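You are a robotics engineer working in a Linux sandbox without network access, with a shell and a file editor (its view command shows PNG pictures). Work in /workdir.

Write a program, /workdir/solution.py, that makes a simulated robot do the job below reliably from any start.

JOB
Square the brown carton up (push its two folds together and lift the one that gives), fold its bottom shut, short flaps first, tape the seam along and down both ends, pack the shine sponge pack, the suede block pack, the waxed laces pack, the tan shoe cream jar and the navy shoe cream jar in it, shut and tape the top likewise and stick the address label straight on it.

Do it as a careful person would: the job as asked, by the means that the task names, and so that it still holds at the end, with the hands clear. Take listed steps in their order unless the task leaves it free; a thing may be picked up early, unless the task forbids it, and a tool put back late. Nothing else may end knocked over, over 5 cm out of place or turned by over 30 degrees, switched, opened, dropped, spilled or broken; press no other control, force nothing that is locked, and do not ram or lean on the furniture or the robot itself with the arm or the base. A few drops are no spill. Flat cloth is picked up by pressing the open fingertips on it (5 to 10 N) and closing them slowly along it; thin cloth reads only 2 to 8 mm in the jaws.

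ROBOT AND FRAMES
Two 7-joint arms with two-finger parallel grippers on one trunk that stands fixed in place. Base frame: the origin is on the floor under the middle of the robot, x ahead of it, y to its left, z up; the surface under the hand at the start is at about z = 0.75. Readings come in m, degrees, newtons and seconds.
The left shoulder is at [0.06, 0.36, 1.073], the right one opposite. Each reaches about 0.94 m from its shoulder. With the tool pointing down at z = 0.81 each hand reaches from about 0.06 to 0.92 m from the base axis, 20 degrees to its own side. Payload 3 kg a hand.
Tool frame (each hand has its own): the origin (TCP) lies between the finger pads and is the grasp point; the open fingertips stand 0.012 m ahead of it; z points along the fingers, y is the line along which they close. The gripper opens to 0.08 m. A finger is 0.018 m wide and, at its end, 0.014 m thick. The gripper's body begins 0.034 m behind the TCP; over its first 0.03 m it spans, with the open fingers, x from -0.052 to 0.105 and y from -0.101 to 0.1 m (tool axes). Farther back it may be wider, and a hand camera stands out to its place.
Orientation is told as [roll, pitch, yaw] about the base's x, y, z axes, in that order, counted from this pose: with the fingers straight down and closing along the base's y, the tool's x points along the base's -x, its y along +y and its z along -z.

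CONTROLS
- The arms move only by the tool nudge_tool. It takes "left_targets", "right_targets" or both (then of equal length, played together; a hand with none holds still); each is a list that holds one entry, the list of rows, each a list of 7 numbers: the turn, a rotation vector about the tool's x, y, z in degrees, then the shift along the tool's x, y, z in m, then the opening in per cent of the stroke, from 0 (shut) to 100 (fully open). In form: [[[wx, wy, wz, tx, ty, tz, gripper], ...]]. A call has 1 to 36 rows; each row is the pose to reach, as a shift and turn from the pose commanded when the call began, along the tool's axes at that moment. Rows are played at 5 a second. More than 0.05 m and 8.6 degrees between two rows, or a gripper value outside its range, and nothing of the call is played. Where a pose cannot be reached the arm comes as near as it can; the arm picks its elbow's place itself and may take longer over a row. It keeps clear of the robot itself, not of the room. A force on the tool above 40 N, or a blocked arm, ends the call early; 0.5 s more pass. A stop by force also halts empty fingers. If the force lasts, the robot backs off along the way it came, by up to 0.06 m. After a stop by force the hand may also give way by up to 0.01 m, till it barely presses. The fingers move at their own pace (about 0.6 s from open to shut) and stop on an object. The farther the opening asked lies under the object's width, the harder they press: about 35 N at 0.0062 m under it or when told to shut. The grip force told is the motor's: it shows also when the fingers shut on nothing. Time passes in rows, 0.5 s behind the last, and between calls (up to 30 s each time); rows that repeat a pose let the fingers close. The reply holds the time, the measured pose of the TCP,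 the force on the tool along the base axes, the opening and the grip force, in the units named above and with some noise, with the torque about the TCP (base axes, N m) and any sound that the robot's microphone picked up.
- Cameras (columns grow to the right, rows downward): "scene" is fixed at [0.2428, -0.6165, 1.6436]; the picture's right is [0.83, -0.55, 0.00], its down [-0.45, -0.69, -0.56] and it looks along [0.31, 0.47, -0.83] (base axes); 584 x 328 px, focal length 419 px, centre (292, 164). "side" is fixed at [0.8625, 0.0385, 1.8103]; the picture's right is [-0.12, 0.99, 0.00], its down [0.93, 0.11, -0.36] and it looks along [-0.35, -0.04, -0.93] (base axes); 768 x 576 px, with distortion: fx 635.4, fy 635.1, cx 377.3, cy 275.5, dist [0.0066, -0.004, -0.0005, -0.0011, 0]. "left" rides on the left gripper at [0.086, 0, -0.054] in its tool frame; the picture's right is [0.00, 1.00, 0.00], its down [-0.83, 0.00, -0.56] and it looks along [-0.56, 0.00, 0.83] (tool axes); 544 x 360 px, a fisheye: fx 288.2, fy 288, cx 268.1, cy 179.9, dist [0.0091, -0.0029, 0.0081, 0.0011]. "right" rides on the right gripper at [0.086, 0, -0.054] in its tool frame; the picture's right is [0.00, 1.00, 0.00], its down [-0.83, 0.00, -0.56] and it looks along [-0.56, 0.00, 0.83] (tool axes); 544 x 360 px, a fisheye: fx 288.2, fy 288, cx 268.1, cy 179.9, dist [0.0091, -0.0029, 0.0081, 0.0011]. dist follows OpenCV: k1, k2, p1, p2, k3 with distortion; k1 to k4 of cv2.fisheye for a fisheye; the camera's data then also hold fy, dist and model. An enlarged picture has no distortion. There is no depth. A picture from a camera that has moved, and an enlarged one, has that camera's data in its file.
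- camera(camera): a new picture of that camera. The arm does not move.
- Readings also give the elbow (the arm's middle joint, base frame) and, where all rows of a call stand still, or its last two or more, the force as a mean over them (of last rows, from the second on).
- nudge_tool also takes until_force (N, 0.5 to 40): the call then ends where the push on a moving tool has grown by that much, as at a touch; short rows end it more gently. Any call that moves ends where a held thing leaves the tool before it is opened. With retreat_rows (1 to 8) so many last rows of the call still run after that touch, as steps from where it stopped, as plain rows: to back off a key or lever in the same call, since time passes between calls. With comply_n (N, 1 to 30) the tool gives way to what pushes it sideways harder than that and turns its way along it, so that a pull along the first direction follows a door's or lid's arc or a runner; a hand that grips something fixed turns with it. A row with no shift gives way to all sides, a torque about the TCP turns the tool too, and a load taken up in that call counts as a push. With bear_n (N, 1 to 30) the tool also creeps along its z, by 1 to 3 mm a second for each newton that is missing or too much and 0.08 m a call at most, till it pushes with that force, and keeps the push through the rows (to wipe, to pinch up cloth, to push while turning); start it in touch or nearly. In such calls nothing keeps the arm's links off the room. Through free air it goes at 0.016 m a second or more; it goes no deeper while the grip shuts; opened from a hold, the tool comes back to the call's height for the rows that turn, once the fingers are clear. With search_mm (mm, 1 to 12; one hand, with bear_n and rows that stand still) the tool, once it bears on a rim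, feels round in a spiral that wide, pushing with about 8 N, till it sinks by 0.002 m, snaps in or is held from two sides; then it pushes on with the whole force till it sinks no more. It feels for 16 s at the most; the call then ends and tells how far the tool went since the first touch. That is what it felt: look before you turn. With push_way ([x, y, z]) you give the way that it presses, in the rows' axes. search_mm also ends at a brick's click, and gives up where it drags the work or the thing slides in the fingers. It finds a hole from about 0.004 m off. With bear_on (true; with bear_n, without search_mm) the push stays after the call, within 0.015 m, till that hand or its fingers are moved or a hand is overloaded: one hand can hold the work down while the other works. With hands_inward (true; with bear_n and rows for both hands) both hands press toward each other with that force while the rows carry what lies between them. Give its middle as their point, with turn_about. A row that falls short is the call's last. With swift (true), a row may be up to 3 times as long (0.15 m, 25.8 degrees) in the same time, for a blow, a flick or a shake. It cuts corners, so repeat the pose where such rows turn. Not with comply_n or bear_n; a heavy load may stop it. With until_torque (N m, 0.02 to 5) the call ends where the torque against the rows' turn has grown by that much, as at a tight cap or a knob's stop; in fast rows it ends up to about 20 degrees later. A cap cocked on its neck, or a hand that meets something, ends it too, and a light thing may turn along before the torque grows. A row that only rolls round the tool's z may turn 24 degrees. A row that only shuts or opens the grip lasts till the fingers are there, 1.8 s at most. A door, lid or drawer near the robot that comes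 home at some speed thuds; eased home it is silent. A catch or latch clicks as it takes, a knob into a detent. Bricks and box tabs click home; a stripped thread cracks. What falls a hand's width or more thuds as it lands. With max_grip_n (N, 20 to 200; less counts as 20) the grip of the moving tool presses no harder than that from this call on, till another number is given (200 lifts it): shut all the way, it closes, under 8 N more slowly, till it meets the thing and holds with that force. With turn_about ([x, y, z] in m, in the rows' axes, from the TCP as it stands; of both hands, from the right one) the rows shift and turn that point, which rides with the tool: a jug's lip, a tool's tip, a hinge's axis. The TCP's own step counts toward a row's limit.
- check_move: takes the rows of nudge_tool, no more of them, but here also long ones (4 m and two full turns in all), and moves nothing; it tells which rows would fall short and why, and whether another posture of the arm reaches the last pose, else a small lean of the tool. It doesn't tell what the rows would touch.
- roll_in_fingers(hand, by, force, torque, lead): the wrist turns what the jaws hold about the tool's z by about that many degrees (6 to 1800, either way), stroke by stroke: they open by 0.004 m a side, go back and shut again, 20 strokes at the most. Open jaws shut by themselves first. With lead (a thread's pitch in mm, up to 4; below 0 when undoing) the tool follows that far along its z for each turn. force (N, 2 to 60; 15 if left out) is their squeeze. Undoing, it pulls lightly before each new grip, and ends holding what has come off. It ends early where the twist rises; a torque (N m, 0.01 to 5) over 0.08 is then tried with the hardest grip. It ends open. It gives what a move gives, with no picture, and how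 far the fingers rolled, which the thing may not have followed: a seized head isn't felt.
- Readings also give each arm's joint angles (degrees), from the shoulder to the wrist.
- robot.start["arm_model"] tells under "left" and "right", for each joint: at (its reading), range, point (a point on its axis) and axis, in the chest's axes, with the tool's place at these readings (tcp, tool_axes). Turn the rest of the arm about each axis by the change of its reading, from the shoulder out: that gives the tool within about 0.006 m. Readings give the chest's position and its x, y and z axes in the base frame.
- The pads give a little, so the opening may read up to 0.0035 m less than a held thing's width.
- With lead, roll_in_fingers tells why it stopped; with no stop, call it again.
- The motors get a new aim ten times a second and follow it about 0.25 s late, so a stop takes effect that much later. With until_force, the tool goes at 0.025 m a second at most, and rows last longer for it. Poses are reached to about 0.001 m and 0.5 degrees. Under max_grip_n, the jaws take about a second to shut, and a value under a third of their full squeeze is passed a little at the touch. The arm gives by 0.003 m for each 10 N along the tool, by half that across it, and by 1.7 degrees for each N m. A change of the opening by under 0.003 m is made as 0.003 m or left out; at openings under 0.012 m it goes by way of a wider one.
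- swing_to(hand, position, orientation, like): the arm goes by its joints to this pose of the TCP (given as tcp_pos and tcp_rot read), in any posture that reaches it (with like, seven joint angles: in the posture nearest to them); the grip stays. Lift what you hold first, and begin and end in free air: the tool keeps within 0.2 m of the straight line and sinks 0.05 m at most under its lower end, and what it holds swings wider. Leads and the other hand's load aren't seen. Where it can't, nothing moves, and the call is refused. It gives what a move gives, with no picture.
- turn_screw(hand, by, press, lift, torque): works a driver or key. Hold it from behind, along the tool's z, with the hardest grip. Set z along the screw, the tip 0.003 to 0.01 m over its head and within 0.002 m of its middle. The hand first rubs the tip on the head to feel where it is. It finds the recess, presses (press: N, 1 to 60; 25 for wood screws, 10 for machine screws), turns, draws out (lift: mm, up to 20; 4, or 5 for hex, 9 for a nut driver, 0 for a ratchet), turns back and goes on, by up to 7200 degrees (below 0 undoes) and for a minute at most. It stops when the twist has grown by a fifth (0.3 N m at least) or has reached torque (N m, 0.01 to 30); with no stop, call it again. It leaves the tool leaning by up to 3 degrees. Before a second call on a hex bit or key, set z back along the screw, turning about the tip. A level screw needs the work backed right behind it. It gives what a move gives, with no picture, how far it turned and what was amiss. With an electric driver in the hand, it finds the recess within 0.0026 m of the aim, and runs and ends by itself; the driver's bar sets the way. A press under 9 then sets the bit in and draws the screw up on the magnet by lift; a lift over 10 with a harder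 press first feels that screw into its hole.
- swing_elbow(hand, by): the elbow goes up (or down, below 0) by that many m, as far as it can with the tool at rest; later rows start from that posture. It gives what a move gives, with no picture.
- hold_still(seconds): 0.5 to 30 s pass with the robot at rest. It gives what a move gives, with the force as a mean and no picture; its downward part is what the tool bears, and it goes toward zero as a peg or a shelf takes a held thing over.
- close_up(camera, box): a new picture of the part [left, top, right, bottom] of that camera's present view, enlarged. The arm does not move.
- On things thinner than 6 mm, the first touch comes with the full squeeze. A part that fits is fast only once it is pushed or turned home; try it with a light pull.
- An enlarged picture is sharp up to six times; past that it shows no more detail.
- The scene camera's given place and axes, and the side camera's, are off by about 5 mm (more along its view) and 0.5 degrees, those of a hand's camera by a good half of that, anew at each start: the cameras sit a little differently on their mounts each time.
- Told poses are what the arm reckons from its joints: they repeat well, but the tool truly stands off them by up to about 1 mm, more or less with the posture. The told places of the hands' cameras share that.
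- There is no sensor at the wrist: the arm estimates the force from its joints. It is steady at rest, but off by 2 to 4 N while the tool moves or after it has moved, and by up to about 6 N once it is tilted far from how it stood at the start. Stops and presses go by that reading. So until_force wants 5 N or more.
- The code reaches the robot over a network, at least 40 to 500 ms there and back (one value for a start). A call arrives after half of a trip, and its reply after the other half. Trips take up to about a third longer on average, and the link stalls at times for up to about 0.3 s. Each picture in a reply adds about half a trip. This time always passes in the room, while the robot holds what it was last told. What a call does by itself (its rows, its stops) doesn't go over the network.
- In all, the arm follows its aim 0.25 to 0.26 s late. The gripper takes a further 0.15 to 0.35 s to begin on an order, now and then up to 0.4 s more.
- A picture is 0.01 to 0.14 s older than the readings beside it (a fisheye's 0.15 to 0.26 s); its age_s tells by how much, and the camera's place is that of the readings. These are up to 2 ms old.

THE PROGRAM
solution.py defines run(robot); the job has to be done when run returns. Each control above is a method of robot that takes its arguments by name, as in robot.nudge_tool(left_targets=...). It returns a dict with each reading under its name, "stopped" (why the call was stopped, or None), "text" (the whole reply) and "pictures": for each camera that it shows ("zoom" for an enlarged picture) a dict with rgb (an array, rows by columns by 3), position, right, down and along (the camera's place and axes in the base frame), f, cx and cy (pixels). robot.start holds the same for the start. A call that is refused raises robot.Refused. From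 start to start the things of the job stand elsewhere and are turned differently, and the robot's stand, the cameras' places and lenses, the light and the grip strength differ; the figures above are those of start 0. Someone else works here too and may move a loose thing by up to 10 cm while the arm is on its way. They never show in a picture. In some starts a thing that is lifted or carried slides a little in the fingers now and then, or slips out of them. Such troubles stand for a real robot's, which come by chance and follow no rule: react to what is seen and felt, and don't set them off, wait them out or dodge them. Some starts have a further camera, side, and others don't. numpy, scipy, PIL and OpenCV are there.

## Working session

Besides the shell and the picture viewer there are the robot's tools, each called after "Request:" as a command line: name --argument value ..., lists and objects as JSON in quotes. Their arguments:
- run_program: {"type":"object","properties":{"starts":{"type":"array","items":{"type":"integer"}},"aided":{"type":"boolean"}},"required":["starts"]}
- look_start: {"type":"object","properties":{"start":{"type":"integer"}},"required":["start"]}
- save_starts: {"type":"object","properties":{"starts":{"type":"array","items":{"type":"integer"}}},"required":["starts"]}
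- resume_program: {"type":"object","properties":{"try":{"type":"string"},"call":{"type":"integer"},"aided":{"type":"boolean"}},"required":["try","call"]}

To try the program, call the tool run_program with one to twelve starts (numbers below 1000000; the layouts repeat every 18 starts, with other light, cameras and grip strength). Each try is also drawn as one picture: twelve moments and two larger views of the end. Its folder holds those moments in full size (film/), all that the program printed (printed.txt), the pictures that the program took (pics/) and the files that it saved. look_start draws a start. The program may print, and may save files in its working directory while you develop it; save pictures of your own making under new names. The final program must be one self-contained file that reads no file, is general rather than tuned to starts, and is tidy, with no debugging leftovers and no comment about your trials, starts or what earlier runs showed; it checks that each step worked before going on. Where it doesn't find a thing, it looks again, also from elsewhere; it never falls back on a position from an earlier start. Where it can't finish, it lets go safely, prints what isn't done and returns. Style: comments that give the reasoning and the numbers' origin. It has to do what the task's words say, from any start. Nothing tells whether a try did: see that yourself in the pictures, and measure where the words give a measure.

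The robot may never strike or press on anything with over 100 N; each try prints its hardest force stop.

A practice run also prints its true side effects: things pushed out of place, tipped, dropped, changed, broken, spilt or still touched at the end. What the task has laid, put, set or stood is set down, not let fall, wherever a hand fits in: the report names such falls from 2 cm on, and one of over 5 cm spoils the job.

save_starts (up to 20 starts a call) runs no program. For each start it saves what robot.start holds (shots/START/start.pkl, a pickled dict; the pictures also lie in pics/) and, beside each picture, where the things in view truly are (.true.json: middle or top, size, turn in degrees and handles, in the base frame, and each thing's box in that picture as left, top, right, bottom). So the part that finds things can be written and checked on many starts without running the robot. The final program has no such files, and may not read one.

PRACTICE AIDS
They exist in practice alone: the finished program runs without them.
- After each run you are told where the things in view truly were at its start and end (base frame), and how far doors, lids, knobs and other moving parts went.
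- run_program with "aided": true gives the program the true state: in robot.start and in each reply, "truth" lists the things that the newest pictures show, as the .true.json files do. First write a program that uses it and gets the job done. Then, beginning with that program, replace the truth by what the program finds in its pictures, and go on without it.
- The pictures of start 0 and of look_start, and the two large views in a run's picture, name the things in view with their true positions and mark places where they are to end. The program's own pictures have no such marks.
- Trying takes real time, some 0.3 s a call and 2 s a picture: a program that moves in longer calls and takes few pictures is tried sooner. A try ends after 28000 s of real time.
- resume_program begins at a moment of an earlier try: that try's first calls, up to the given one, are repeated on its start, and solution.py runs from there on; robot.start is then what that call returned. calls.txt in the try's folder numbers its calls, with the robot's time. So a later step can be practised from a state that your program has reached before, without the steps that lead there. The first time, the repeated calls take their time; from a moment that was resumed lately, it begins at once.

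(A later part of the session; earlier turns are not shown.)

```bash
cd /workdir; cat src/b_see.py
```

```text
# ---------------------------------------------------------------------------------------------
# The things, as lists of convex solids (arrays of corners). Sizes are those of the products.
# ---------------------------------------------------------------------------------------------

TABLE = 0.75
BOARD_TOP = TABLE + 0.009
CARD, FLAP = 0.004, 0.086           # the card's thickness; a flap from its crease to its free edge
FLOOR = TABLE + CARD                # of the upright carton
HALF_U, HALF_W = 0.122, 0.087       # from the carton's middle to the middle of a short and a long wall
FLAT_LEN, TUBE_LEN = 0.41, 0.273    # the flat from fold to fold, and from flap edge to flap edge
LID_FILLED, LID_UPTURNED = 0.853, 0.9385    # the shut top, upright and standing on the other flaps
LABEL_Z, LABEL_SIZE = 0.834, (0.114, 0.076)
SIGNS = V(*[(i, j, k) for i in (-1, 1) for j in (-1, 1) for k in (-1, 1)])
RING = V(*[(cosd(a), sind(a), 0) for a in range(0, 360, 18)])


def box_axes(yaw):
    """w across the carton (or along any other thing), u square to it on its left."""
    return heading(yaw), heading(yaw + 90)


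def block(middle, a, b, c):
    """The solid that reaches by +-a, +-b and +-c from its middle."""
    return middle + SIGNS @ np.array([a, b, c])


def slab(x, y, yaw, size, top, height):
    w, u = box_axes(yaw)
    return block(V(x, y, top - height / 2), w * size[0] / 2, u * size[1] / 2, Z * height / 2)


def drum(middle, radius, low, high):
    return np.vstack([at(middle, z) + RING * radius for z in (low, high)])


def lying_tube(x, y, yaw, skew):
    """The carton on a long wall whose middle is (x, y), with the short walls risen by skew (2 is flat)."""
    w, u = box_axes(yaw)
    short = 0.085 * (Z * sind(skew) - u * cosd(skew))
    thick = CARD * (1 - ramp(skew, 10, 30) / 2)
    walls = block(V(x, y, TABLE + thick) + short, w * TUBE_LEN / 2, u * 0.12, short)
    return [np.vstack([walls + s * card for card in (Z * thick, u * CARD * sind(skew)) for s in (1, -1)])]


def standing_tube(lid, x, y, yaw, skew, *flaps):
    """flaps: how far the near, far, right and left one are turned in (0 upright, 90 shut)."""
    w, u = box_axes(yaw)
    d = w * sind(skew) - u * cosd(skew)         # along the short walls
    n = u * sind(skew) + w * cosd(skew)
    c, eaves = V(x, y, 0), lid - CARD
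    middle, up = at(c, (TABLE + eaves) / 2), Z * (eaves - TABLE) / 2
    # The walls leave a notch at each corner, so the tube is the hull of a long block and a wide one.
    solids = [np.vstack([block(middle, u * (HALF_U + k - 0.0005), d * (HALF_W - k - 0.0005), up)
                         for k in (CARD / 2, -CARD / 2)])]
    creases = [(at(c + s * d * HALF_W, lid - 0.002), u * 0.119, -s * w) for s in (-1, 1)]
    creases += [(at(c + s * u * HALF_U, lid - 0.006), d * 0.083, -s * n) for s in (-1, 1)]
    for (crease, half, inward), angle in zip(creases, flaps):
        out, face = inward * sind(angle) + Z * cosd(angle), inward * cosd(angle) - Z * sind(angle)
        solids.append(block(crease + out * FLAP / 2, half, out * FLAP / 2, face * CARD / 2))
    return solids


def gun_reds(x, y, yaw):
    """The red handle and hub of the gun lying on its side, with the handle's middle at (x, y)."""
    w, u = box_axes(yaw)
    handle, hub = V(x, y, 0) + w * 0.006, V(x, y, 0) + w * 0.13 + u * 0.027
    return [slab(*handle[:2], yaw, (0.128, 0.02), 0.801, 0.028), drum(hub, 0.036, 0.811, 0.812)]


def feeder(label):
    """The feeder with the label that sticks out of it, and 0.01 m to spare."""
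    return slab(*(label.c + label.w * 0.015)[:2], label.yaw, (0.165, 0.14), LABEL_Z + 0.005, LABEL_Z - BOARD_TOP)


def hand_solids(p, R, width):
    """A hand's two fingers, its body with the camera, and its wrist, with 2 mm to spare."""
    profile = (-0.002, 0.014), (0.016, 0.014), (0.03, -0.012), (0.032, -0.04), (-0.002, -0.04)
    fingers = [V(*[(x, s * (width / 2 + y), z) for x in (-0.011, 0.011) for y, z in profile]) for s in (-1, 1)]
    body = block(V(0, 0, -0.07), X * 0.034, Y * 0.104, Z * 0.038)
    rest = [block(V(0.028, 0, -0.062), X * 0.08, Y * 0.03, Z * 0.02), drum(V(0, 0, 0), 0.06, -0.27, -0.1)]
    return [p + solid @ R.T for solid in fingers + [body] + rest]


def fingertips(p, R, width):
    """What lies just ahead of the two fingertips."""
    tips = [V(0, s * (width + FINGER_THICK) / 2, TIP + 0.005) for s in (-1, 1)]
    return [p + block(tip, X * 0.004, Y * FINGER_THICK / 2, Z * 0.005) @ R.T for tip in tips]


def clearance(p, R, width, solids):
    """The least gap between these solids and a hand that comes straight down to its pose. The gap
    between two solids is the shortest mean of the differences between their corners."""
    gaps = [1.0]
    for part, solid in itertools.product(hand_solids(p, R, width), solids):
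        spans = (np.vstack([part, part + Z * 0.2])[:, None] - solid).reshape(-1, 3)
        gaps.append(optimize.nnls(np.vstack([spans.T, np.ones(len(spans))]), V(0, 0, 0, 1))[1])
    return min(gaps)


class Kind(NamedTuple):
    """A sort of thing. Its pose is (x, y, yaw) and whatever else its shape takes."""
    name: str
    colour: str
    shape: object
    top: float              # height of its top
    steps: tuple            # for each part of the pose, a step that the fit can bridge; 0 if it is fixed
    turn: float             # how far its yaw is sought round the expected one
    looks: tuple            # where it is looked at from, then from where if it was not found
    most: object = None     # see Finder
    size: tuple = None      # length, width and height of goods
    jar: bool = False


# A viewpoint: the hand, how far left of the thing it aims, the camera's azimuth from the thing, its
# angle off the vertical and its distance. The carton is seen from two sides that are 100 degrees apart.
BOTH_HANDS = ((('left', 0, 128, 36, 0.46), ('right', 0, -128, 36, 0.46)),
              (('left', 0.17, 165, 22, 0.5), ('right', -0.17, -165, 22, 0.5)))
ONE_HAND = {h: (((h, 0, 180, 30, 0.28),), ((h, 0, 180, 5, 0.4),), ((h, 0, 90 * SIDE[h], 28, 0.4),)) for h in HANDS}
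WIDE_LOOKS = ((('left', 0, 180, 12, 0.4), ('left', 0, 90, 30, 0.4)), (('left', 0.1, 140, 25, 0.45),))


def board(name, h, size):
    def shape(x, y, yaw, scale):
        return [slab(x, y, yaw, V(*size) * scale, BOARD_TOP, 0.001)]
    return Kind(name, 'board', shape, BOARD_TOP, (0.008, 0.008, 3, 0.02), 12, ONE_HAND[h], size=size)


def standing(lid):
    steps = 0.015, 0.015, 6, 5, 0, 0, 0, 0
    return Kind('the carton', 'card', partial(standing_tube, lid), lid, steps, 18, BOTH_HANDS)


def label_at(z, looks):
    def shape(x, y, yaw):
        return [slab(x, y, yaw, LABEL_SIZE, z, 0)]
    return Kind('the address label', 'white', shape, z, (0.008, 0.008, 6), 12, looks)


def good(name, colour, size, looks=ONE_HAND['left']):
    """A pack, or a jar if it is as long as wide. Its pose ends with the height of its foot. Only a
    jar's lid (0.012 m) is sure to have its colour all round."""
    length, width, height = size

    def pack(x, y, yaw, foot):
        return [slab(x, y, yaw, size, foot + height, height)]

    def jar(bare, x, y, _yaw, foot):
        return [drum(V(x, y, 0), width / 2, foot + bare, foot + height)]

    top = BOARD_TOP + height
    if length > width:
        return Kind(name, colour, pack, top, (0.007, 0.007, 15, 0), 90, looks, None, size)
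    lid, whole = partial(jar, height - 0.012), partial(jar, 0)
    return Kind(name, colour, lid, top, (0.007, 0.007, 0, 0), 0, looks, whole, size, jar=True)


def fallen(kind):
    """A good in all the ways that it may lie after a fall. It takes two views to tell them apart."""
    length, width, height = kind.size

    def on_its_side(x, y, yaw, foot):
        """The ends of a jar, with its white label between them."""
        ends = [drum(V(0, 0, 0), width / 2, low, high) - Z * height / 2 for low, high in ((0, 0.005), (0.024, height))]
        return [end @ (rot(Z, yaw) @ rot(X, 90)).T + V(x, y, foot + width / 2) for end in ends]

    if kind.jar:
        upright = kind._replace(looks=WIDE_LOOKS)
        return [upright, upright._replace(shape=on_its_side, most=None, turn=180, steps=(0.007, 0.007, 15, 0),
                                          size=(width, height, width))]
    sizes = kind.size, (length, height, width), (width, height, length)
    return [good(kind.name, kind.colour, size, WIDE_LOOKS) for size in sizes]


BOARDS = {'left': board('the board with the order', 'left', (0.225, 0.23)),
          'right': board('the board with the tools', 'right', (0.36, 0.28))}
LYING = Kind('the carton', 'card', lying_tube, TABLE + 0.08, (0.02, 0.02, 8, 6), 16, BOTH_HANDS)
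UPTURNED, UPRIGHT = standing(LID_UPTURNED), standing(LID_FILLED)
GUN = Kind('the tape gun', 'red', gun_reds, 0.8, (0.008, 0.008, 5), 20, ONE_HAND['right'])
LABEL_FED, LABEL_LAID = label_at(LABEL_Z, ONE_HAND['right']), label_at(LID_FILLED + 0.002, BOTH_HANDS)
GOODS = (good('the shine sponge pack', 'red', (0.1, 0.048, 0.036)),
         good('the suede block pack', 'yellow', (0.07, 0.04, 0.026)),
         good('the waxed laces pack', 'green', (0.09, 0.03, 0.022)),
         good('the tan shoe cream jar', 'tan', (0.049, 0.049, 0.04)),
         good('the navy shoe cream jar', 'navy', (0.049, 0.049, 0.04)))


# ---------------------------------------------------------------------------------------------
# Seeing: a thing is found by fitting the outline of its solids to its colour in the pictures
# ---------------------------------------------------------------------------------------------

# Colour is taken as (ln R/G, ln G/B), which shade does not change. Each entry: the hue of that
# pair and how far off it may be (degrees), and the least and the most strength.
COLOURS = {'card': (56, 17, 0.2, 0.62), 'red': (2, 16, 0.38, 9), 'yellow': (79, 13, 0.5, 9),
           'green': (152, 32, 0.22, 9), 'tan': (44, 18, 0.4, 9), 'navy': (-111, 30, 0.2, 9)}
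PLANE_F, PLANE_SIZE = 288, (800, 688)       # a flat picture that holds all of the fisheye's


def chroma(rgb):
    level = np.log(cv2.GaussianBlur(rgb.astype(np.float32), (0, 0), 0.7) + 4)
    return level[..., :2] - level[..., 1:], level[..., 1]


def camera_rays(picture, pixels):
    """Unit rays in the fisheye's own axes."""
    xy = (pixels - V(picture['cx'], picture['cy'])) / V(picture['f'], picture['fy'])
    drawn = np.linalg.norm(xy, axis=-1, keepdims=True) + 1e-9
    angle = drawn
    for _ in range(6):
        angle = drawn / np.polyval(np.r_[picture['dist'][::-1], 1], angle ** 2)
    return np.concatenate([xy / drawn * np.sin(angle), np.cos(angle)], -1)


def camera_pose(picture, mount):
    axes = Rotation.from_matrix(np.column_stack([picture[k] for k in ('right', 'down', 'along')])).as_matrix()
    return V(*picture['position']) + axes @ mount[3:], axes @ Rotation.from_rotvec(mount[:3]).as_matrix()


def rays_meet(one, a, other, b, mount):
    """For rays a of one picture and b of another: by how much they miss, how far off and how high."""
    (p, A), (q, B) = camera_pose(one, mount), camera_pose(other, mount)
    a, b = a @ A.T, b @ B.T
    square = np.cross(a, b)
    size = (square ** 2).sum(1) + 1e-9
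    far = (np.cross(q - p, b) * square).sum(1) / size
    return square @ (q - p) / np.sqrt(size), far, p[2] + far * a[:, 2]


class Lens:
    """What is the same in all pictures of one hand's camera: distortion, colour cast, mount error."""

    def __init__(self, picture):
        x, y = np.meshgrid(*[(np.arange(n) - n / 2) / PLANE_F for n in PLANE_SIZE])
        r = np.hypot(x, y) + 1e-9
        angle = np.arctan(r)
        scale = angle * np.polyval(np.r_[picture['dist'][::-1], 1], angle ** 2) / r
        self.map = np.dstack([picture['cx'] + picture['f'] * x * scale,
                              picture['cy'] + picture['fy'] * y * scale]).astype(np.float32)
        # Each pixel of the flat picture counts for the part of a real one that it shows.
        shown = self.flatten(np.ones(picture['rgb'].shape[:2]))
        self.weight = (angle / r * np.cos(angle) ** 2 * shown).astype(np.float32)
        self.mount, self.pairs = np.zeros(6), []
        # Table, floor and robot are grey and fill most of a view from high up: that gives the cast.
        tones = chroma(picture['rgb'])[0].reshape(-1, 2)
        self.cast = np.zeros(2, np.float32)
        for near in (0.2, 0.1):
            self.cast = np.median(tones[np.linalg.norm(tones - self.cast, axis=1) < near], axis=0)

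    def flatten(self, image):
        return cv2.remap(image.astype(np.float32), self.map, None, cv2.INTER_LINEAR)

    def match(self, pictures, beyond):
        """Pair up spots that show in two pictures. Only those on the table (x over `beyond`) are
        used, as the floor's pattern repeats itself."""
        sift, spots = cv2.SIFT_create(contrastThreshold=0.02, enable_precise_upscale=True), []
        for picture in pictures:
            grey = cv2.normalize(cv2.cvtColor(picture['rgb'], cv2.COLOR_RGB2GRAY), None, 0, 255, cv2.NORM_MINMAX)
            points, marks = sift.detectAndCompute(grey, None)
            rays = camera_rays(picture, V(*[p.pt for p in points]))
            origin, axes = camera_pose(picture, self.mount)
            x = origin[0] + (rays @ axes[0]) * (BOARD_TOP - origin[2]) / (rays @ axes[2])
            keep = (x > beyond) & (V(*[p.size for p in points]) < 12)
            spots.append((picture, rays[keep], marks[keep]))
        for (one, a, marks_a), (other, b, marks_b) in itertools.combinations(spots, 2):
            if min(len(a), len(b)) < 3 or norm(V(*one['position']) - other['position']) < 0.05:
                continue
            best = [m for m, n in cv2.BFMatcher().knnMatch(marks_a, marks_b, k=2) if m.distance < 0.85 * n.distance]
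            a, b = a[[m.queryIdx for m in best]], b[[m.trainIdx for m in best]]
            gap, far, z = rays_meet(one, a, other, b, self.mount)
            keep = (abs(gap) < 0.015) & (far > 0.15) & (abs(z - 0.84) < 0.11)
            self.pairs.append((one, a[keep], other, b[keep]))

    def calibrate(self, depth):
        """The mount is off by some 3 mm and 0.3 degrees, which is too much for the jaws. Find the
        correction under which the rays to the paired spots meet. They tell little of the error
        along the view, so that one is given."""
        def misses(rest, spread):
            gaps = [np.divide(*rays_meet(*pair, np.r_[rest, depth])[:2]) / spread for pair in self.pairs]
            return np.concatenate(gaps + [rest[:3] / 0.005, rest[3:] / 0.003])

        for spread in (0.006, 0.0015):      # radians: the mount's error first, then half a pixel
            found = optimize.least_squares(misses, self.mount[:5], loss='cauchy', x_scale=0.003, args=(spread,))
            self.mount = np.r_[found.x, depth]


class View:
    """One picture, with the solids that hide part of it (the robot's own hands)."""

    def __init__(self, picture, lens, hiding):
        self.picture, self.lens, self.hiding = picture, lens, hiding
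        self.origin, self.axes = camera_pose(picture, lens.mount)
        self.known = lens.weight * (1 - self.cover(hiding))

    def anew(self, hiding=()):
        """The same picture with the lens as it is calibrated now, and more that hides part of it."""
        return View(self.picture, self.lens, self.hiding + list(hiding))

    def cover(self, solids, shrink=1):
        """The mask of the flat picture's pixels that these solids fill."""
        mask = np.zeros((PLANE_SIZE[1] // shrink, PLANE_SIZE[0] // shrink), np.uint8)
        for solid in solids:
            seen = (solid - self.origin) @ self.axes
            ahead = seen[:, 2] > 0.005
            if not ahead.all():             # cut off what lies behind the camera
                a, b = seen[ahead][:, None], seen[~ahead][None]
                cuts = a + (b - a) * (a[..., 2:] - 0.005) / (a[..., 2:] - b[..., 2:])
                seen = np.vstack([a[:, 0], cuts.reshape(-1, 3)])
            if len(seen):
                pixels = (seen[:, :2] / seen[:, 2:] * PLANE_F + V(*PLANE_SIZE) / 2 + 0.5) / shrink - 0.5
                out = pixels - pixels.mean(0)       # the drawing adds half a pixel all round
                pixels -= out * 0.6 / (np.hypot(*out.T)[:, None] + 1)
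                cv2.fillConvexPoly(mask, cv2.convexHull((pixels * 16).astype(np.int32)), 1, shift=4)
        return mask

    def strength(self, solid):
        """How strong the colour is where this solid shows; nan if it does not."""
        shown = self.cover([solid]) * self.known > 0
        strength = self.lens.flatten(np.linalg.norm(chroma(self.picture['rgb'])[0] - self.lens.cast, axis=-1))
        return np.median(strength[shown]) if shown.sum() > 30 else np.nan

    def votes(self, colour):
        """Per pixel of the flat picture: up to +1 for this colour, -1 against, 0 where nothing can be told."""
        tones, level = chroma(self.picture['rgb'])
        a, b = np.moveaxis(tones - self.lens.cast, -1, 0)
        strength, known = np.hypot(a, b), self.known
        if colour == 'board':       # lighter than the grey around it; coloured things tell nothing
            grey = (strength < 0.2).astype(np.float32)
            known = known * self.lens.flatten(grey)

            def blur(image, size):
                return cv2.GaussianBlur(image * grey, (0, 0), size) / (cv2.GaussianBlur(grey, (0, 0), size) + 1e-3)

            # The fine contrast places the edge, the coarse one leads to it; the floor's pattern must sum to 0.
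            fine, coarse = (level - blur(level, 5)) / 0.08, (blur(level, 3) - blur(level, 14)) / 0.3
            vote = np.clip(fine, -1, 1) + np.clip(coarse, -1, 1)
            vote = np.clip(vote - blur(vote, 25), -1, 1) * grey
        elif colour == 'white':
            # The label is the lightest thing in view, 1.5 times as light as the board. If it is burnt
            # out (over 250), the board can come much nearer to it, and the bar is raised around it.
            burnt = cv2.dilate(cv2.GaussianBlur(level, (0, 0), 2), np.ones((81, 81))) > math.log(250 + 4)
            bar = np.where(burnt, math.log(232 + 4), np.percentile(level, 99) - 0.3)
            vote = np.clip(np.minimum((level - bar) / 0.1, (0.24 - strength) / 0.05), -1, 1)
        else:
            hue, spread, least, most = COLOURS[colour]
            off = abs(wrap(np.degrees(np.arctan2(b, a)) - hue))
            vote = np.clip(np.minimum((spread - off) / 5, (strength - least) / 0.06), -1, 1)
            vote = np.minimum(vote, np.clip((most - strength) / 0.06, 0, 1))
            if colour == 'tan':     # card deep in the carton is nearly as strong, but its ln R/G is under 0.34
                vote = np.clip((a - 0.36) / 0.04, -1, vote)
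            vote *= np.clip((np.exp(level) - 10) / 10, 0.1, 1)
        return self.lens.flatten(cv2.GaussianBlur(vote, (0, 0), 1.2)) * self.known, known


class Finder:
    """Fits a shape to one colour in a few views at once. A thing that has the colour only in part
    is fitted with a second shape as well, the least and the most of it."""

    def __init__(self, views, colour, shape, most=None):
        self.views, self.shape, self.most = views, shape, most
        self.maps = {1: [view.votes(colour) for view in views]}
        small = (PLANE_SIZE[0] // 4, PLANE_SIZE[1] // 4)
        self.maps[4] = [[16 * cv2.resize(m, small, interpolation=cv2.INTER_AREA) for m in pair]
                        for pair in self.maps[1]]

    def score(self, pose, shrink):
        total = 0.0
        for solids in [shape(*pose) for shape in (self.shape, self.most) if shape]:
            for view, (votes, _) in zip(self.views, self.maps[shrink]):
                mask = view.cover(solids, shrink)
                x, y, w, h = cv2.boundingRect(mask)
                total += float(np.einsum('ij,ij', votes[y:y + h, x:x + w], mask[y:y + h, x:x + w]))
        return total

    def refine(self, pose, steps, usual=None, shrinks=(4, 1, 1)):
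        """Climb to the best fit. Parts with no step stay; with `usual`, a part that the pictures
        leave open keeps to that value, at the price of 20 pixels for being one step off."""
        pose, steps = V(*pose), V(*steps)
        free = np.eye(len(pose))[steps > 0] * steps

        def cost(change, shrink):
            tried = pose + change @ free
            held = 0 if usual is None else np.nansum(((tried - usual) / np.where(steps > 0, steps, 1)) ** 2)
            return 20 * held - self.score(tried, shrink)

        for size, shrink in zip((1.0, 0.4, 0.15), shrinks):
            start = np.vstack([np.zeros(len(free)), np.eye(len(free)) * size])
            found = optimize.minimize(cost, start[0], args=(shrink,), method='Nelder-Mead', options=dict(
                initial_simplex=start - start.mean(0), xatol=0.03 * shrink, fatol=np.inf, maxfev=70 * len(free)))
            pose = pose + found.x @ free
        return pose

    def quality(self, pose):
        """How well the outline parts the colour from the rest: 1 at best, 0 or less where nothing is."""
        solids, sums = self.shape(*pose), np.zeros((2, 2))
        for view, maps in zip(self.views, self.maps[1]):
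            mask = view.cover(solids)
            bands = mask - cv2.erode(mask, np.ones((11, 11))), cv2.dilate(mask, np.ones((11, 11))) - mask
            sums += [[(m * band).sum() for m in maps] for band in bands]
        inside, outside = sums[:, 0] / (sums[:, 1] + 100)
        return (inside - outside) / 2

    def search(self, poses, steps):
        """The best fit from the most likely of these poses. Two of the five starts lie well away
        from the rest, in case those are all on another thing of that colour."""
        starts = []
        for pose in sorted(poses, key=lambda pose: -self.score(pose, 4)):
            apart = 2.5 * steps[0] if len(starts) < 3 else 0.07
            if len(starts) < 5 and all(math.dist(pose[:2], other[:2]) > apart for other in starts):
                starts.append(pose)
        return self.refine(max((self.refine(start, steps, None, (4, 4)) for start in starts), key=self.quality), steps)


class Seen:
    """A thing as it was seen: c is its place, w and u are its axes."""

    def __init__(self, kind, finder, pose):
        self.kind, self.finder, self.pose, self.top = kind, finder, pose, kind.top
        self.c, self.yaw, self.rest = at(pose, 0), pose[2], pose[3:]
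        self.w, self.u = box_axes(self.yaw)
        self.quality = finder.quality(pose)

    def __bool__(self):
        """A true outline fits with 0.6 to 0.8, less under glare or in shade."""
        return bool(self.quality > 0.4)

    def solids(self):
        return (self.kind.most or self.kind.shape)(*self.pose)


def fit(kind, views, guess, reach, turn=None):
    """The best fit of a thing within `reach` of the guessed pose."""
    finder, turn = Finder(views, kind.colour, kind.shape, kind.most), turn or kind.turn
    step = 2 * kind.steps[0]
    offsets = np.arange(-(reach // step), reach // step + 1) * step
    yaws = np.linspace(-turn, turn, 2 * math.ceil(turn / (3 * kind.steps[2])) + 1) if kind.steps[2] else [0]
    poses = [(guess[0] + dx, guess[1] + dy, guess[2] + yaw, *guess[3:])
             for dx, dy, yaw in itertools.product(offsets, offsets, yaws)]
    pose = finder.search(poses, kind.steps)
    if kind in (UPTURNED, UPRIGHT):
        # Try each flap in each of its states. One that the outline does not show keeps the
        # expected state: 300 pixels are a third of the least that a flap adds when it does show.
        for i in range(4, 8):
            pose[i] = max((guess[i], -45, 0, 50, 90), key=lambda angle: 300 * (angle == guess[i])
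                          + finder.score(np.r_[pose[:i], angle, pose[i + 1:]], 1))
        pose = finder.refine(pose, (0.004, 0.004, 2, 3, 8, 8, 8, 8), np.r_[[np.nan] * 3, pose[3:]])
    return Seen(kind, finder, pose)


class Eyes:
    """Takes the hand cameras to where they see well, and finds things with them."""

    CAMERA_AT, CAMERA_TILT = V(0.086, 0, -0.054), 34        # in the tool frame

    def __init__(self, rig):
        self.rig, self.lenses = rig, {}

    def view(self, h, held=()):
        rig = self.rig
        time.sleep(0.4)         # a picture is up to 0.26 s old, and the arm has to be at rest in it
        picture = rig.robot.camera(camera=h)['pictures'][h]
        if h not in self.lenses:
            self.lenses[h] = Lens(picture)
        hiding = list(held)
        for k in HANDS:         # of its own hand the camera sees the fingers and the body only
            hiding += hand_solids(rig.pos(k), rig.axes(k), rig.width(k))[:3 if k == h else None]
        return View(picture, self.lenses[h], hiding)

    def aim(self, target, h, aside, azimuth, down, far):
        """Go to a viewpoint or, if it is out of reach, to one more toward the shoulder."""
        target = target + Y * aside
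        home = math.degrees(math.atan2(*(SHOULDER[h] - target)[1::-1]))
        for nearer in (0, 0.1, 0.2, 0.35, 0.5, 1):
            side, tilt = heading(azimuth + wrap(home - azimuth) * nearer), down + max(0, 40 - down) * nearer
            R = hand(leaning(side, tilt - self.CAMERA_TILT), side)
            p = target + (side * sind(tilt) + Z * cosd(tilt)) * far - R @ self.CAMERA_AT
            if reaches(h, p, R, 45):
                break
        self.rig.swing(h, p, R, 45)

    def look(self, target, viewpoints):
        """One hand takes its viewpoints in turn. Of two, the one nearer to the work clears off first."""
        if len(viewpoints) > len({viewpoint[0] for viewpoint in viewpoints}):
            return [self.look(target, [viewpoint])[0] for viewpoint in viewpoints]
        for viewpoint in sorted(viewpoints, key=lambda viewpoint: norm(self.rig.p[viewpoint[0]] - target)):
            self.aim(target, *viewpoint)
        return [self.view(viewpoint[0]) for viewpoint in viewpoints]

    def find(self, *guesses, reach=0.13):
        """Find a thing that should be as one of the guesses (kind, pose) says; `reach` allows for its
        being moved by 0.1 m. If it is not there, look from elsewhere and seek it farther off."""
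        kind, guess = guesses[0]
        flaps_up = 0.02 * (kind in (UPTURNED, UPRIGHT))
        views = []
        for misses, viewpoints in enumerate(kind.looks):
            views += self.look(at(guess, kind.top + flaps_up), viewpoints)
            fits = [fit(k, views, pose, reach + 0.08 * misses, min(max(90, k.turn), k.turn * (1 + misses)))
                    for k, pose in guesses]
            best = max(fits, key=lambda seen: seen.quality)
            if best:
                return best
        raise Failed(f'{kind.name} was not found')

    def confirm(self, seen, *hands, held=()):
        """A last look from where the hands are, past the solids that they hold. Returns the thing as
        seen from there. An unmoved thing fits within 0.005 m of where it was."""
        kind = seen.kind
        finder = Finder([self.view(h, held) for h in hands], kind.colour, kind.shape, kind.most)
        steps = np.r_[0.008, 0.008, min(3, kind.steps[2]), np.zeros(len(seen.rest))]
        now = Seen(kind, finder, finder.refine(seen.pose, steps))
        if norm(now.c - seen.c) > 0.01 or abs(now.yaw - seen.yaw) > 10 or now.quality < 0.1:
            raise Moved(f'{kind.name} has moved')
        return now


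def lies_in(box, kind, view):
    """Whether a good's colour shows within the carton's rim, on 0.4 times its smallest side or more."""
    rim = slab(*box.c[:2], box.yaw, (2 * HALF_W - 0.01, 2 * HALF_U - 0.01), box.top, 0)
    pixels = (view.votes(kind.colour)[0].clip(0) * view.cover([rim])).sum()
    return pixels * ((view.origin[2] - TABLE) / PLANE_F) ** 2 > 0.4 * kind.size[1] * kind.size[2]


def tape_shows(box, views, ends):
    """Tape is a stronger brown than card, by 0.25 to 0.8. Compare spots along the seam, and 0.02 m
    down the given ends, with the card on both sides of them."""
    spots = [(at(box.c + box.u * along, box.top), box.u * 0.02, Z) for along in (-0.09, -0.03, 0.03, 0.09)]
    spots += [(at(box.c + s * box.u * (HALF_U + CARD / 2), box.top - 0.022), Z * 0.012, s * box.u) for s in ends]

    def contrast(view, middle, half):
        left, on, right = (view.strength(block(middle + box.w * across, half, box.w * 0.01, 0 * Z))
                           for across in (-0.05, 0, 0.05))
        return on - (left + right) / 2

    return all(any(unit(view.origin - middle) @ facing > 0.2 and contrast(view, middle, half) > 0.2 for view in views)
               for middle, half, facing in spots)
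```

```bash
cd /workdir; sed -n 1,330p src/c_moves.py
```

```text
# ---------------------------------------------------------------------------------------------
# From the flat to a square tube that stands on its head
# ---------------------------------------------------------------------------------------------

def slide_flat(rig, eyes, flat, to):
    """Press the shut fingertips of both hands on the flat and drag it to `to`, square to the robot."""
    lean = 15 * ramp(flat.c[0], 0.62, 0.72)         # far out, the wrists lean back to reach
    low = TABLE + 0.014 + TIP + FINGER_THICK * sind(lean)

    def poses(c, yaw, z):
        w, u = box_axes(yaw)
        return {h: (at(c + w * 0.08 + u * along, z), hand(leaning(-w, lean), SIDE[h] * u), 0)
                for h, along in zip(HANDS, (0.045, -0.17))}

    rig.swing_both(poses(flat.c, flat.yaw, TABLE + 0.2), 50)
    rig.go(**poses(flat.c, flat.yaw, low + 0.05), hold=2)
    eyes.confirm(flat, *HANDS)
    rig.go(**poses(flat.c, flat.yaw, low + 0.001), step=0.015)
    rig.go(left=(), right=(), hold=8, bear_n=8)
    rig.go(**{h: (at(p, rig.p[h][2]), R) for h, (p, R, _) in poses(to, 0, low).items()}, step=0.008, turn=2, bear_n=8)
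    rig.go(**{h: (rig.p[h] + Z * 0.12,) for h in HANDS})


def open_flat(rig, eyes, flat, x_end):
    """The left fingertips stand against the left fold and the right ones push the right fold, which
    gives: it rises on an arc whose radius is the short wall (0.17 m), and they lift it along that."""
    x, y_fold = flat.c[0], flat.c[1] + 0.12
    R = {h: hand(-Z, SIDE[h] * Y) for h in HANDS}

    def poses(skew, x, squeeze, under, shift):
        """squeeze: how far the right tips aim into the fold; under: how far they lie below it;
        shift: how far the carton has come to the right."""
        # The left wall rises toward the left hand, which leans away from it and steps up off the table.
        tip = V(x, y_fold + 0.006 - shift, TABLE + 0.002 + 0.009 * ramp(skew, 50, 62))
        leant = rot(X, -8 * ramp(skew, 48, 58) - 12 * ramp(skew, 62, 74)) @ R['left']
        corner = at(tip, TABLE + CARD)
        if skew > 40:       # then the wall rests on the fingertip or on the gripper's back
            wall = Y * sind(skew) + Z * cosd(skew)
            gap = max((corner + wall * CARD - q) @ wall for q in (tip, tip + leant @ V(-0.043, 0, -0.052)))
            corner -= Y * gap / sind(skew)
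        else:
            corner -= Y * CARD * skew / 40
        fold = corner - Y * (0.24 + 0.17 * cosd(skew) + CARD * sind(skew)) + Z * (0.17 * sind(skew) - CARD * cosd(skew))
        push = fold + Y * (squeeze - under * math.tan(math.radians(max(0, skew - 90)))) - Z * under
        push[2] = max(push[2], TABLE + 0.0095 + (0.002 * (skew - 2) if skew < 6 else 0))
        edge = V(-FINGER_HALF, 0, TIP)
        return {'left': (tip - leant @ edge, leant), 'right': (push - R['right'] @ edge, R['right'])}

    # 0.006 m outside the folds; the right tips stay over the edge of the board beside them.
    beside = {'left': V(x, y_fold + FINGER_HALF + 0.006, TABLE + 0.002 + TIP),
              'right': V(x, y_fold - FLAT_LEN - FINGER_HALF - 0.006, TABLE + 0.0095 + TIP)}
    rig.swing_both({h: (beside[h] + Z * 0.2, R[h]) for h in HANDS}, 55)
    rig.go(**{h: (beside[h] + Z * 0.05, R[h], 60) for h in HANDS}, hold=1)
    eyes.confirm(flat, *HANDS)
    for h in HANDS:
        rig.reach(h, beside[h])
    rig.go(right=(beside['right'] + Y * 0.012,), step=0.004)
    # First by friction alone, just so far that the fold stays ajar.
    rig.go(**poses(2, x, 0.0127, 0.002, 0), step=0.002, hold=1)
    rig.follow([poses(a, x, 0.0127 * (1 - ramp(a, 10, 55)), 0.002, 0) for a in np.r_[2.7:6:0.7, 6:30:1.6, 30:54:2]])
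    rig.wait(2)
    rig.follow([poses(a, x, 0, 0.002, 0) for a in np.arange(50, 13, -4)])
    # Then with the tips under the fold, past square, and held there so that the creases set. On the
    # way the tube comes to the right, for the left hand's lean, and out to where it will be picked up.
    rig.go(right=[(beside['right'] + Z * 0.025,), (beside['right'] + Z * 0.002,)], step=0.01)
    rig.follow([poses(a, x + (x_end - x) * ramp(a, 60, 95), 0.01 * ramp(a, 7, 12) * (1 - ramp(a, 12, 55)),
                      0.014 + 0.008 * ramp(a, 70, 90), min(0.11, 0.17 * (1 - cosd(a))) * ramp(a, 30, 45))
                for a in np.r_[8:16:1, 16:40:2, 40:106.1:1.5]])
    rig.wait(6)
    rig.follow([poses(a, x_end, 0, 0.022, 0.11) for a in np.arange(106, 44, -3)])
    rig.go(left=[(rig.p['left'] + Z * 0.02,), (rig.p['left'] + V(0, 0.02, 0.25),)],
           right=[(rig.p['right'] + V(0, -0.01, 0.03),), (rig.p['right'] + V(0, -0.02, 0.15),)])


def stand_up(rig, eyes, tube, to):
    """With level fingers, pinch the upper long flap at the near end, which is the carton's bottom.
    Lift the tube, let it come to hang and stand it under `to`."""
    skew = tube.rest[0]
    edge = at(tube.c - tube.w * TUBE_LEN / 2 + tube.u * (0.055 - 0.17 * cosd(skew)), TABLE + 0.006 + 0.17 * sind(skew))
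    grip = edge + tube.w * 0.027
    level = hand(heading(-15 * ramp(-edge[1], 0.1, 0.22)), -Y)      # near its own shoulder the arm needs a slant
    hanging, R = rot(Y, 90) @ level, rot(Z, tube.yaw) @ level
    rig.park('left')
    rig.swing('right', at(grip + tube.w * 0.08, 1.08), hanging, 40)
    eyes.confirm(tube, 'right')
    rig.go(right=[(grip - tube.w * 0.04 + Z * 0.1, R, 70), (grip - tube.w * 0.052,)])
    rig.go(right=(grip,), step=0.02)
    rig.go(right=(grip, R, 0), hold=3)
    rig.expect('right', CARD, 'the flap')
    try:
        rig.go(right=(grip + Z * 0.1,), step=0.015, hold=2)
        # The hand turns 10 degrees past upright, as the flap bends under the tube's weight.
        rig.go(right=(at(to, TABLE + 0.31), rot(Y, 100) @ level), turn=4, hold=3)
        rig.go(right=(at(to, TABLE + TUBE_LEN - 0.027), hanging), step=0.008, hold=3)
    except Dropped:
        raise
    except Failed:
        rig.set_down('right')
        raise
    rig.go(right=[(None, None, 40)] * 4 + [(rig.p['right'] + Z * 0.12,)], step=0.02)


def flap_grips(c, yaw, skew, z, opening=None):
    """Both hands upright over the middles of the short flaps."""
    w, u = box_axes(yaw)
    return {h: (at(c, z) + SIDE[h] * u * HALF_U, hand(-Z, u * cosd(skew) - w * sind(skew)), opening) for h in HANDS}


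def carry_open(rig, eyes, box, to, to_yaw, square_at=None):
    """Pinch both short flaps and slide the carton to its place. With square_at, a place with room
    around it, shear it there first: from 48 degrees past square, its creases spring back to square."""
    c, yaw, skew, z = box.c, box.yaw, box.rest[0], box.top + 0.058
    rig.swing_both(flap_grips(c, yaw, skew, z + 0.12), 45)
    rig.go(**flap_grips(c, yaw, skew, z + 0.06, 50), hold=1)
    eyes.confirm(box, *HANDS)
    rig.go(**flap_grips(c, yaw, skew, z), step=0.02)
    rig.go(**flap_grips(c, yaw, skew, z, 0), hold=3)
    for h in HANDS:
        rig.expect(h, CARD, 'a short flap')
    lifted = z + 0.002          # takes the weight off, so that it slides without leaning
    if square_at is not None:
        past = 138 if skew < 90 else 90 - 2 * (skew - 90)
        rig.follow([flap_grips(c + (square_at - c) * ramp(k, 0, 0.4), yaw * (1 - k), skew + (past - skew) * k, lifted)
                    for k in np.linspace(0, 1, 22)[1:]])
        rig.wait(5)
        rig.follow([flap_grips(square_at, 0, a, lifted) for a in np.linspace(past, 90, 11)[1:]])
        c, yaw = square_at, 0
    rig.follow([flap_grips(c + (to - c) * k, yaw + (to_yaw - yaw) * k, 90, lifted) for k in np.linspace(0, 1, 15)]
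               + [flap_grips(to, to_yaw, 90, z)])
    rig.follow([flap_grips(to, to_yaw, 90, z, 50)] * 3 + [flap_grips(to, to_yaw, 90, z + 0.1)], step=0.02)


# ---------------------------------------------------------------------------------------------
# Flaps. Both hands work opposite each other, so that the light carton does not slide away.
# ---------------------------------------------------------------------------------------------

def fold_short(rig, eyes, box):
    """The inner finger of each open hand pushes a short flap in and then under level, and holds it
    there till the crease has set so far that it comes back to level only."""
    crease, far_out = box.top - 0.0065, ramp(box.c[0], 0.6, 0.66)
    R = {'left': hand(-Z, box.w), 'right': hand(leaning(-box.w, 16 * far_out), -box.w)}
    # A leaning finger pushes with its corner. Off the flap's middle that would shear the carton,
    # and the flaps, which have 0.002 m of play, would land on the long walls.
    middle = {'left': box.c, 'right': box.c + box.w * FINGER_HALF * far_out}

    def poses(inset, up):
        """Of that finger's tip from the crease; its back is 0.054 m from the TCP."""
        out = box.u * (HALF_U - inset + 0.054)
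        return {h: (at(middle[h] + SIDE[h] * out, crease + up) - R[h][:, 2] * TIP, R[h], 100) for h in HANDS}

    def along(way, **options):
        rig.follow([poses(*point) for point in way], **options)

    rig.swing_both(poses(-0.02, 0.14), 45)
    along([(-0.02, 0.11)], hold=2)
    eyes.confirm(box, *HANDS)
    along([(-0.02, 0.05)], step=0.02)       # any lower, and the gripper's body would land on the flap
    along([(-0.004, 0.05), (0.012, 0.048), (0.026, 0.036), (0.036, 0.018), (0.038, 0.0)], step=0.004)
    along([(0.038, -0.024), (0.036, -0.028), (0.032, -0.031)], step=0.003)
    rig.wait(5)
    along([(0.038, -0.02), (0.038, 0.04)], step=0.008)
    along([(0.0, 0.13)])


def on_long_flap(box, side, angle, out, lean, inside=False):
    """An open hand with its fingertips on the far (+1) or near (-1) flap, `out` from the crease,
    while that is turned in by `angle`."""
    outward = side * box.w
    R = hand(leaning(outward, lean), outward)
    along = Z * cosd(angle) - outward * sind(angle)
    face = (outward * cosd(angle) + Z * sind(angle)) * (-1 if inside else 1)
    touch = at(box.c + outward * HALF_W, box.top - CARD / 2) + along * out + face * CARD / 2
    lead = R @ V(FINGER_HALF if inside else -FINGER_HALF, 0, TIP)
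    if (angle < -lean) != inside:       # the flap's free edge meets the side of the fingers
        return touch + (along + R[:, 2]) * (FLAP - out) - lead, R, 100
    corner = min((R @ V(k * FINGER_HALF, 0, TIP) for k in (-1, 1)), key=lambda v: v @ face)
    return touch - lead + face * ((lead - corner) @ face), R, 100


def fold_long(rig, eyes, box):
    """Push both long flaps level and hold them. They spring back half way, which is enough for taping."""
    start, lean = -15, {'left': 0, 'right': 30}
    splay = max(0, start - box.rest[1] + 3)         # the near flap may hang outward; it then catches up

    def poses(angle, off=0.0, up=0.0):
        found = {}
        for h, a in (('left', angle), ('right', angle - splay * (1 - ramp(angle, start, 45)))):
            # The tips creep toward the crease, and the hands are staggered, so that they pass each other.
            out = 0.064 - 0.004 * ramp(a, -30, 0) - 0.014 * ramp(a, 30, 80)
            p, R, opening = on_long_flap(box, SIDE[h], a, out, lean[h])
            found[h] = p + Z * up + SIDE[h] * (box.u * 0.035 + box.w * off), R, opening
        return found

    rig.swing_both(poses(start, 0.035, 0.13), 45)
    eyes.confirm(box, *HANDS)
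    rig.go(**poses(start, 0.035), step=0.02)
    rig.go(**poses(start), step=0.007)
    rig.follow([poses(angle) for angle in np.linspace(start, 90, 27)])
    rig.wait(4)
    rig.go(**{h: (rig.p[h] + SIDE[h] * box.w * 0.03 + Z * 0.1,) for h in HANDS}, step=0.01)


def splay_near_flap(rig, eyes, box):
    """The gripper's body only gets deep enough into the carton with the near flap bent out of its way.
    The right hand holds the carton by a short flap meanwhile."""
    def pushing(angle, up=0.0):
        p, R, opening = on_long_flap(box, -1, angle, 0.058, 28, inside=True)
        return p + Z * up + box.u * (0.05 + 0.05 * ramp(up, 0.06, 0.13)), R, opening

    grip, R, _ = flap_grips(box.c + box.w * 0.03, box.yaw, 90, box.top + 0.06)['right']
    rig.swing('right', grip + Z * 0.12, R, 45)
    rig.swing('left', *pushing(0, 0.13)[:2], 60)
    rig.go(right=(grip + Z * 0.06, R, 50), hold=1)
    eyes.confirm(box, 'right')
    rig.go(right=(grip,), step=0.02)
    rig.go(right=(grip, R, 0), hold=3)
    rig.expect('right', CARD, 'a short flap')
    rig.go(left=[pushing(10, 0.06), pushing(10)], step=0.02)
    rig.go(left=[pushing(angle) for angle in range(5, -86, -5)])
    rig.wait(3)
    rig.go(left=[pushing(-60), pushing(-35), pushing(-25, 0.06), pushing(-60, 0.17)], step=0.02)
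    rig.go(right=[(grip, R, 50)] * 3 + [(grip + Z * 0.12,)], step=0.02)


# ---------------------------------------------------------------------------------------------
# The shut carton is too wide for the jaws, so it is clamped between the fingertips of both hands
# ---------------------------------------------------------------------------------------------

def carry_shut(rig, eyes, box, to):
    """Slide it to `to` and turn it square to the robot."""
    def poses(c, yaw, gap, up):
        u = box_axes(yaw)[1]
        out = HALF_U + CARD / 2 + FINGER_HALF + gap
        return {h: (at(c + SIDE[h] * u * out, box.top + up), hand(-Z, SIDE[h] * u), 100) for h in HANDS}

    c, yaw, clamp = box.c, box.yaw, -0.002          # about 7 N
    rig.swing_both(poses(c, yaw, 0.015, 0.13), 50)
    eyes.confirm(box, *HANDS)
    rig.follow([poses(c, yaw, 0.015, 0.05), poses(c, yaw, 0.015, -0.022)], step=0.02)
    rig.go(**poses(c, yaw, clamp, -0.022), step=0.004, hold=1)
    rig.follow([poses(c + (to - c) * k, yaw * (1 - k), clamp, -0.018) for k in np.linspace(0, 1, 20)]
               + [poses(to, 0, clamp, -0.022)])
    rig.follow([poses(to, 0, 0.02, -0.022), poses(to, 0, 0.03, 0.12)], step=0.015)


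def turn_over(rig, eyes, box):
    """Clamp the end walls, lift the carton and roll both wrists half a turn about its long axis."""
    def poses(roll, tilt, z, gap):
        """tilt: of the fingers from level; z: where they touch."""
        found = {}
        for h in HANDS:
            camera, inward = rot(box.u, roll) @ -Z, -SIDE[h] * box.u
            R = hand(inward * cosd(tilt) + camera * sind(tilt), camera)
            touch = at(box.c, z) - inward * (HALF_U + CARD / 2 + gap + FINGER_HALF * abs(sind(tilt)))
            found[h] = touch - R[:, 2] * TIP, R, 100
        return found

    # 0.09 m from the taped face is near its middle of mass. At `high` its corners (0.13 m out) clear
    # the table and the wrists clear the things beside it; lower down the wrists have to stay raised.
    before, after, high = box.top - 0.09, TABLE + 0.09, 0.96
    clamp = -0.007          # about 11 N, so that it does not pivot on the fingertips
    stages = np.linspace(0, 1, 8)[1:]
    rig.swing_both(poses(0, 47, before + 0.16, 0.03), 40)
    eyes.confirm(box, *HANDS)
    rig.follow([poses(0, 47, before + 0.03, 0.02), poses(0, 47, before, 0.012)], step=0.02)
    rig.go(**poses(0, 47, before, clamp), step=0.004, hold=1)
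    try:
        rig.go(**poses(0, 47, before + 0.04, clamp), step=0.01)
        rig.follow([poses(0, 47 - 37 * k, before + 0.04 + (high - before - 0.04) * k, clamp) for k in stages])
        rig.follow([poses(roll, 10 * cosd(roll), high, clamp) for roll in range(6, 181, 6)])
        rig.follow([poses(180, -10 - 16 * k, high + (after + 0.02 - high) * k, clamp) for k in stages])
        rig.go(**poses(180, -26, after, clamp), step=0.004, hold=1)
    except Failed:
        rig.set_down(*HANDS)
        raise
    rig.follow([poses(180, -26, after + 0.002, 0.012), poses(180, -26, after + 0.06, 0.03),
                poses(180, -60, after + 0.2, 0.08)], step=0.02)


# ---------------------------------------------------------------------------------------------
# The tape gun
# ---------------------------------------------------------------------------------------------

HANDLE, ROLLER = 0.022, 0.014           # the handle's width and the roller's radius
# A push on the roller prises the jaws open, so the handle is held at its very front and as deep as
# the gripper's body allows, with the fingers slanting by 27 degrees so that the camera clears the
# roll. In the axes of the gun as it lies (ahead of the handle's middle, left, up from the floor):
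GUN_HELD, GUN_HAND = V(0.052, 0, 0.7885), hand(X * sind(27) - Z * cosd(27), X)      # the TCP; the tool's axes
GUN_GRIP = GUN_HELD - V(0.233, -0.031, 0.791)       # the TCP from the roller's middle


def shift_gun(rig, eyes, gun, by):
    """Slide the gun to its left, held lightly by the top of its handle with an upright hand."""
    grip, R = at(gun.c + gun.w * 0.042, 0.809), hand(-Z, -gun.w)
    rig.swing('right', grip + Z * 0.2, R, 50)
    rig.go(right=(grip + Z * 0.08, R, 55), hold=1)
    eyes.confirm(gun, 'right')
    rig.reach('right', grip)
    rig.go(right=(grip, R, 0), hold=3)
    rig.expect('right', HANDLE, 'the tape gun')
    rig.go(right=(grip + gun.u * by,), step=0.007)
    rig.go(right=[(None, None, 45)] * 3 + [(grip + gun.u * by + Z * 0.2,)])


def gun_grip(c, yaw):
    """The tool's pose at the handle of a gun that lies at c."""
    return c + rot(Z, yaw) @ GUN_HELD, rot(Z, yaw) @ GUN_HAND


def take_gun(rig, eyes, gun):
    p, R = gun_grip(gun.c, gun.yaw)
    rig.swing('right', p + Z * 0.2, R, 76)      # elbow out: the posture from which all of the seam is reached
    rig.go(right=(p + Z * 0.07, R, 45), hold=1)
    gun = eyes.confirm(gun, 'right')
    rig.reach('right', *gun_grip(gun.c, gun.yaw))
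    rig.go(right=(None, None, 0), hold=4)
    rig.expect('right', HANDLE, 'the tape gun')


def gun_slip(view, then, p, R):
    """How far the gun has slid along its handle and tipped about the jaws between two pictures. The
    first was taken with the tool at p, R; the camera rides with the tool, so the second is fitted
    as if it were taken from there too."""
    lying = R @ GUN_HAND.T

    def shape(slide, tip):
        return [p + (solid - GUN_HELD + X * slide) @ (lying @ rot(Y, tip)).T for solid in gun_reds(0, 0, 0)]
```

```bash
cd /workdir; sed -n 130,150p runs/080_start178/calls.txt; ls runs/080_start178/pics | grep png | tr '\n' ' '
```

```text
130 300.6 s nudge_tool
131 303.2 s nudge_tool
132 304.9 s swing_to
133 305.5 s camera
134 310.4 s swing_to
135 312.1 s nudge_tool
136 312.6 s camera
137 316.2 s nudge_tool
138 318.2 s nudge_tool
139 318.8 s camera
140 320.3 s nudge_tool
141 327.2 s nudge_tool
142 327.7 s camera
143 329.5 s nudge_tool
144 333.1 s nudge_tool
145 334.9 s nudge_tool
146 337.9 s swing_to
147 340.1 s swing_to
148 340.7 s camera
149 341.3 s camera
150 344.8 s swing_to
000_left.png 000_right.png 000_scene.png 000_side.png 006_left.png 008_right.png 010_left.png 013_left.png 015_left.png 018_left.png 022_right.png 025_right.png 027_right.png 030_right.png 036_left.png 037_right.png 042_left.png 043_right.png 052_left.png 053_right.png 058_left.png 059_right.png 083_left.png 084_right.png 088_right.png 101_left.png 102_right.png 107_left.png 108_right.png 120_left.png 121_right.png 126_left.png 127_right.png 138_left.png 139_right.png 142_left.png 143_right.png 153_left.png 154_right.png 157_right.png 161_right.png 167_right.png 171_right.png 174_right.png 178_right.png 184_left.png 185_right.png 188_right.png 191_right.png 193_right.png 195_right.png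 200_left.png 201_right.png 203_right.png 206_right.png 209_right.png 211_right.png 215_left.png 216_right.png 218_right.png 222_right.png 224_right.png 226_right.png 231_left.png 232_right.png 234_right.png 
```

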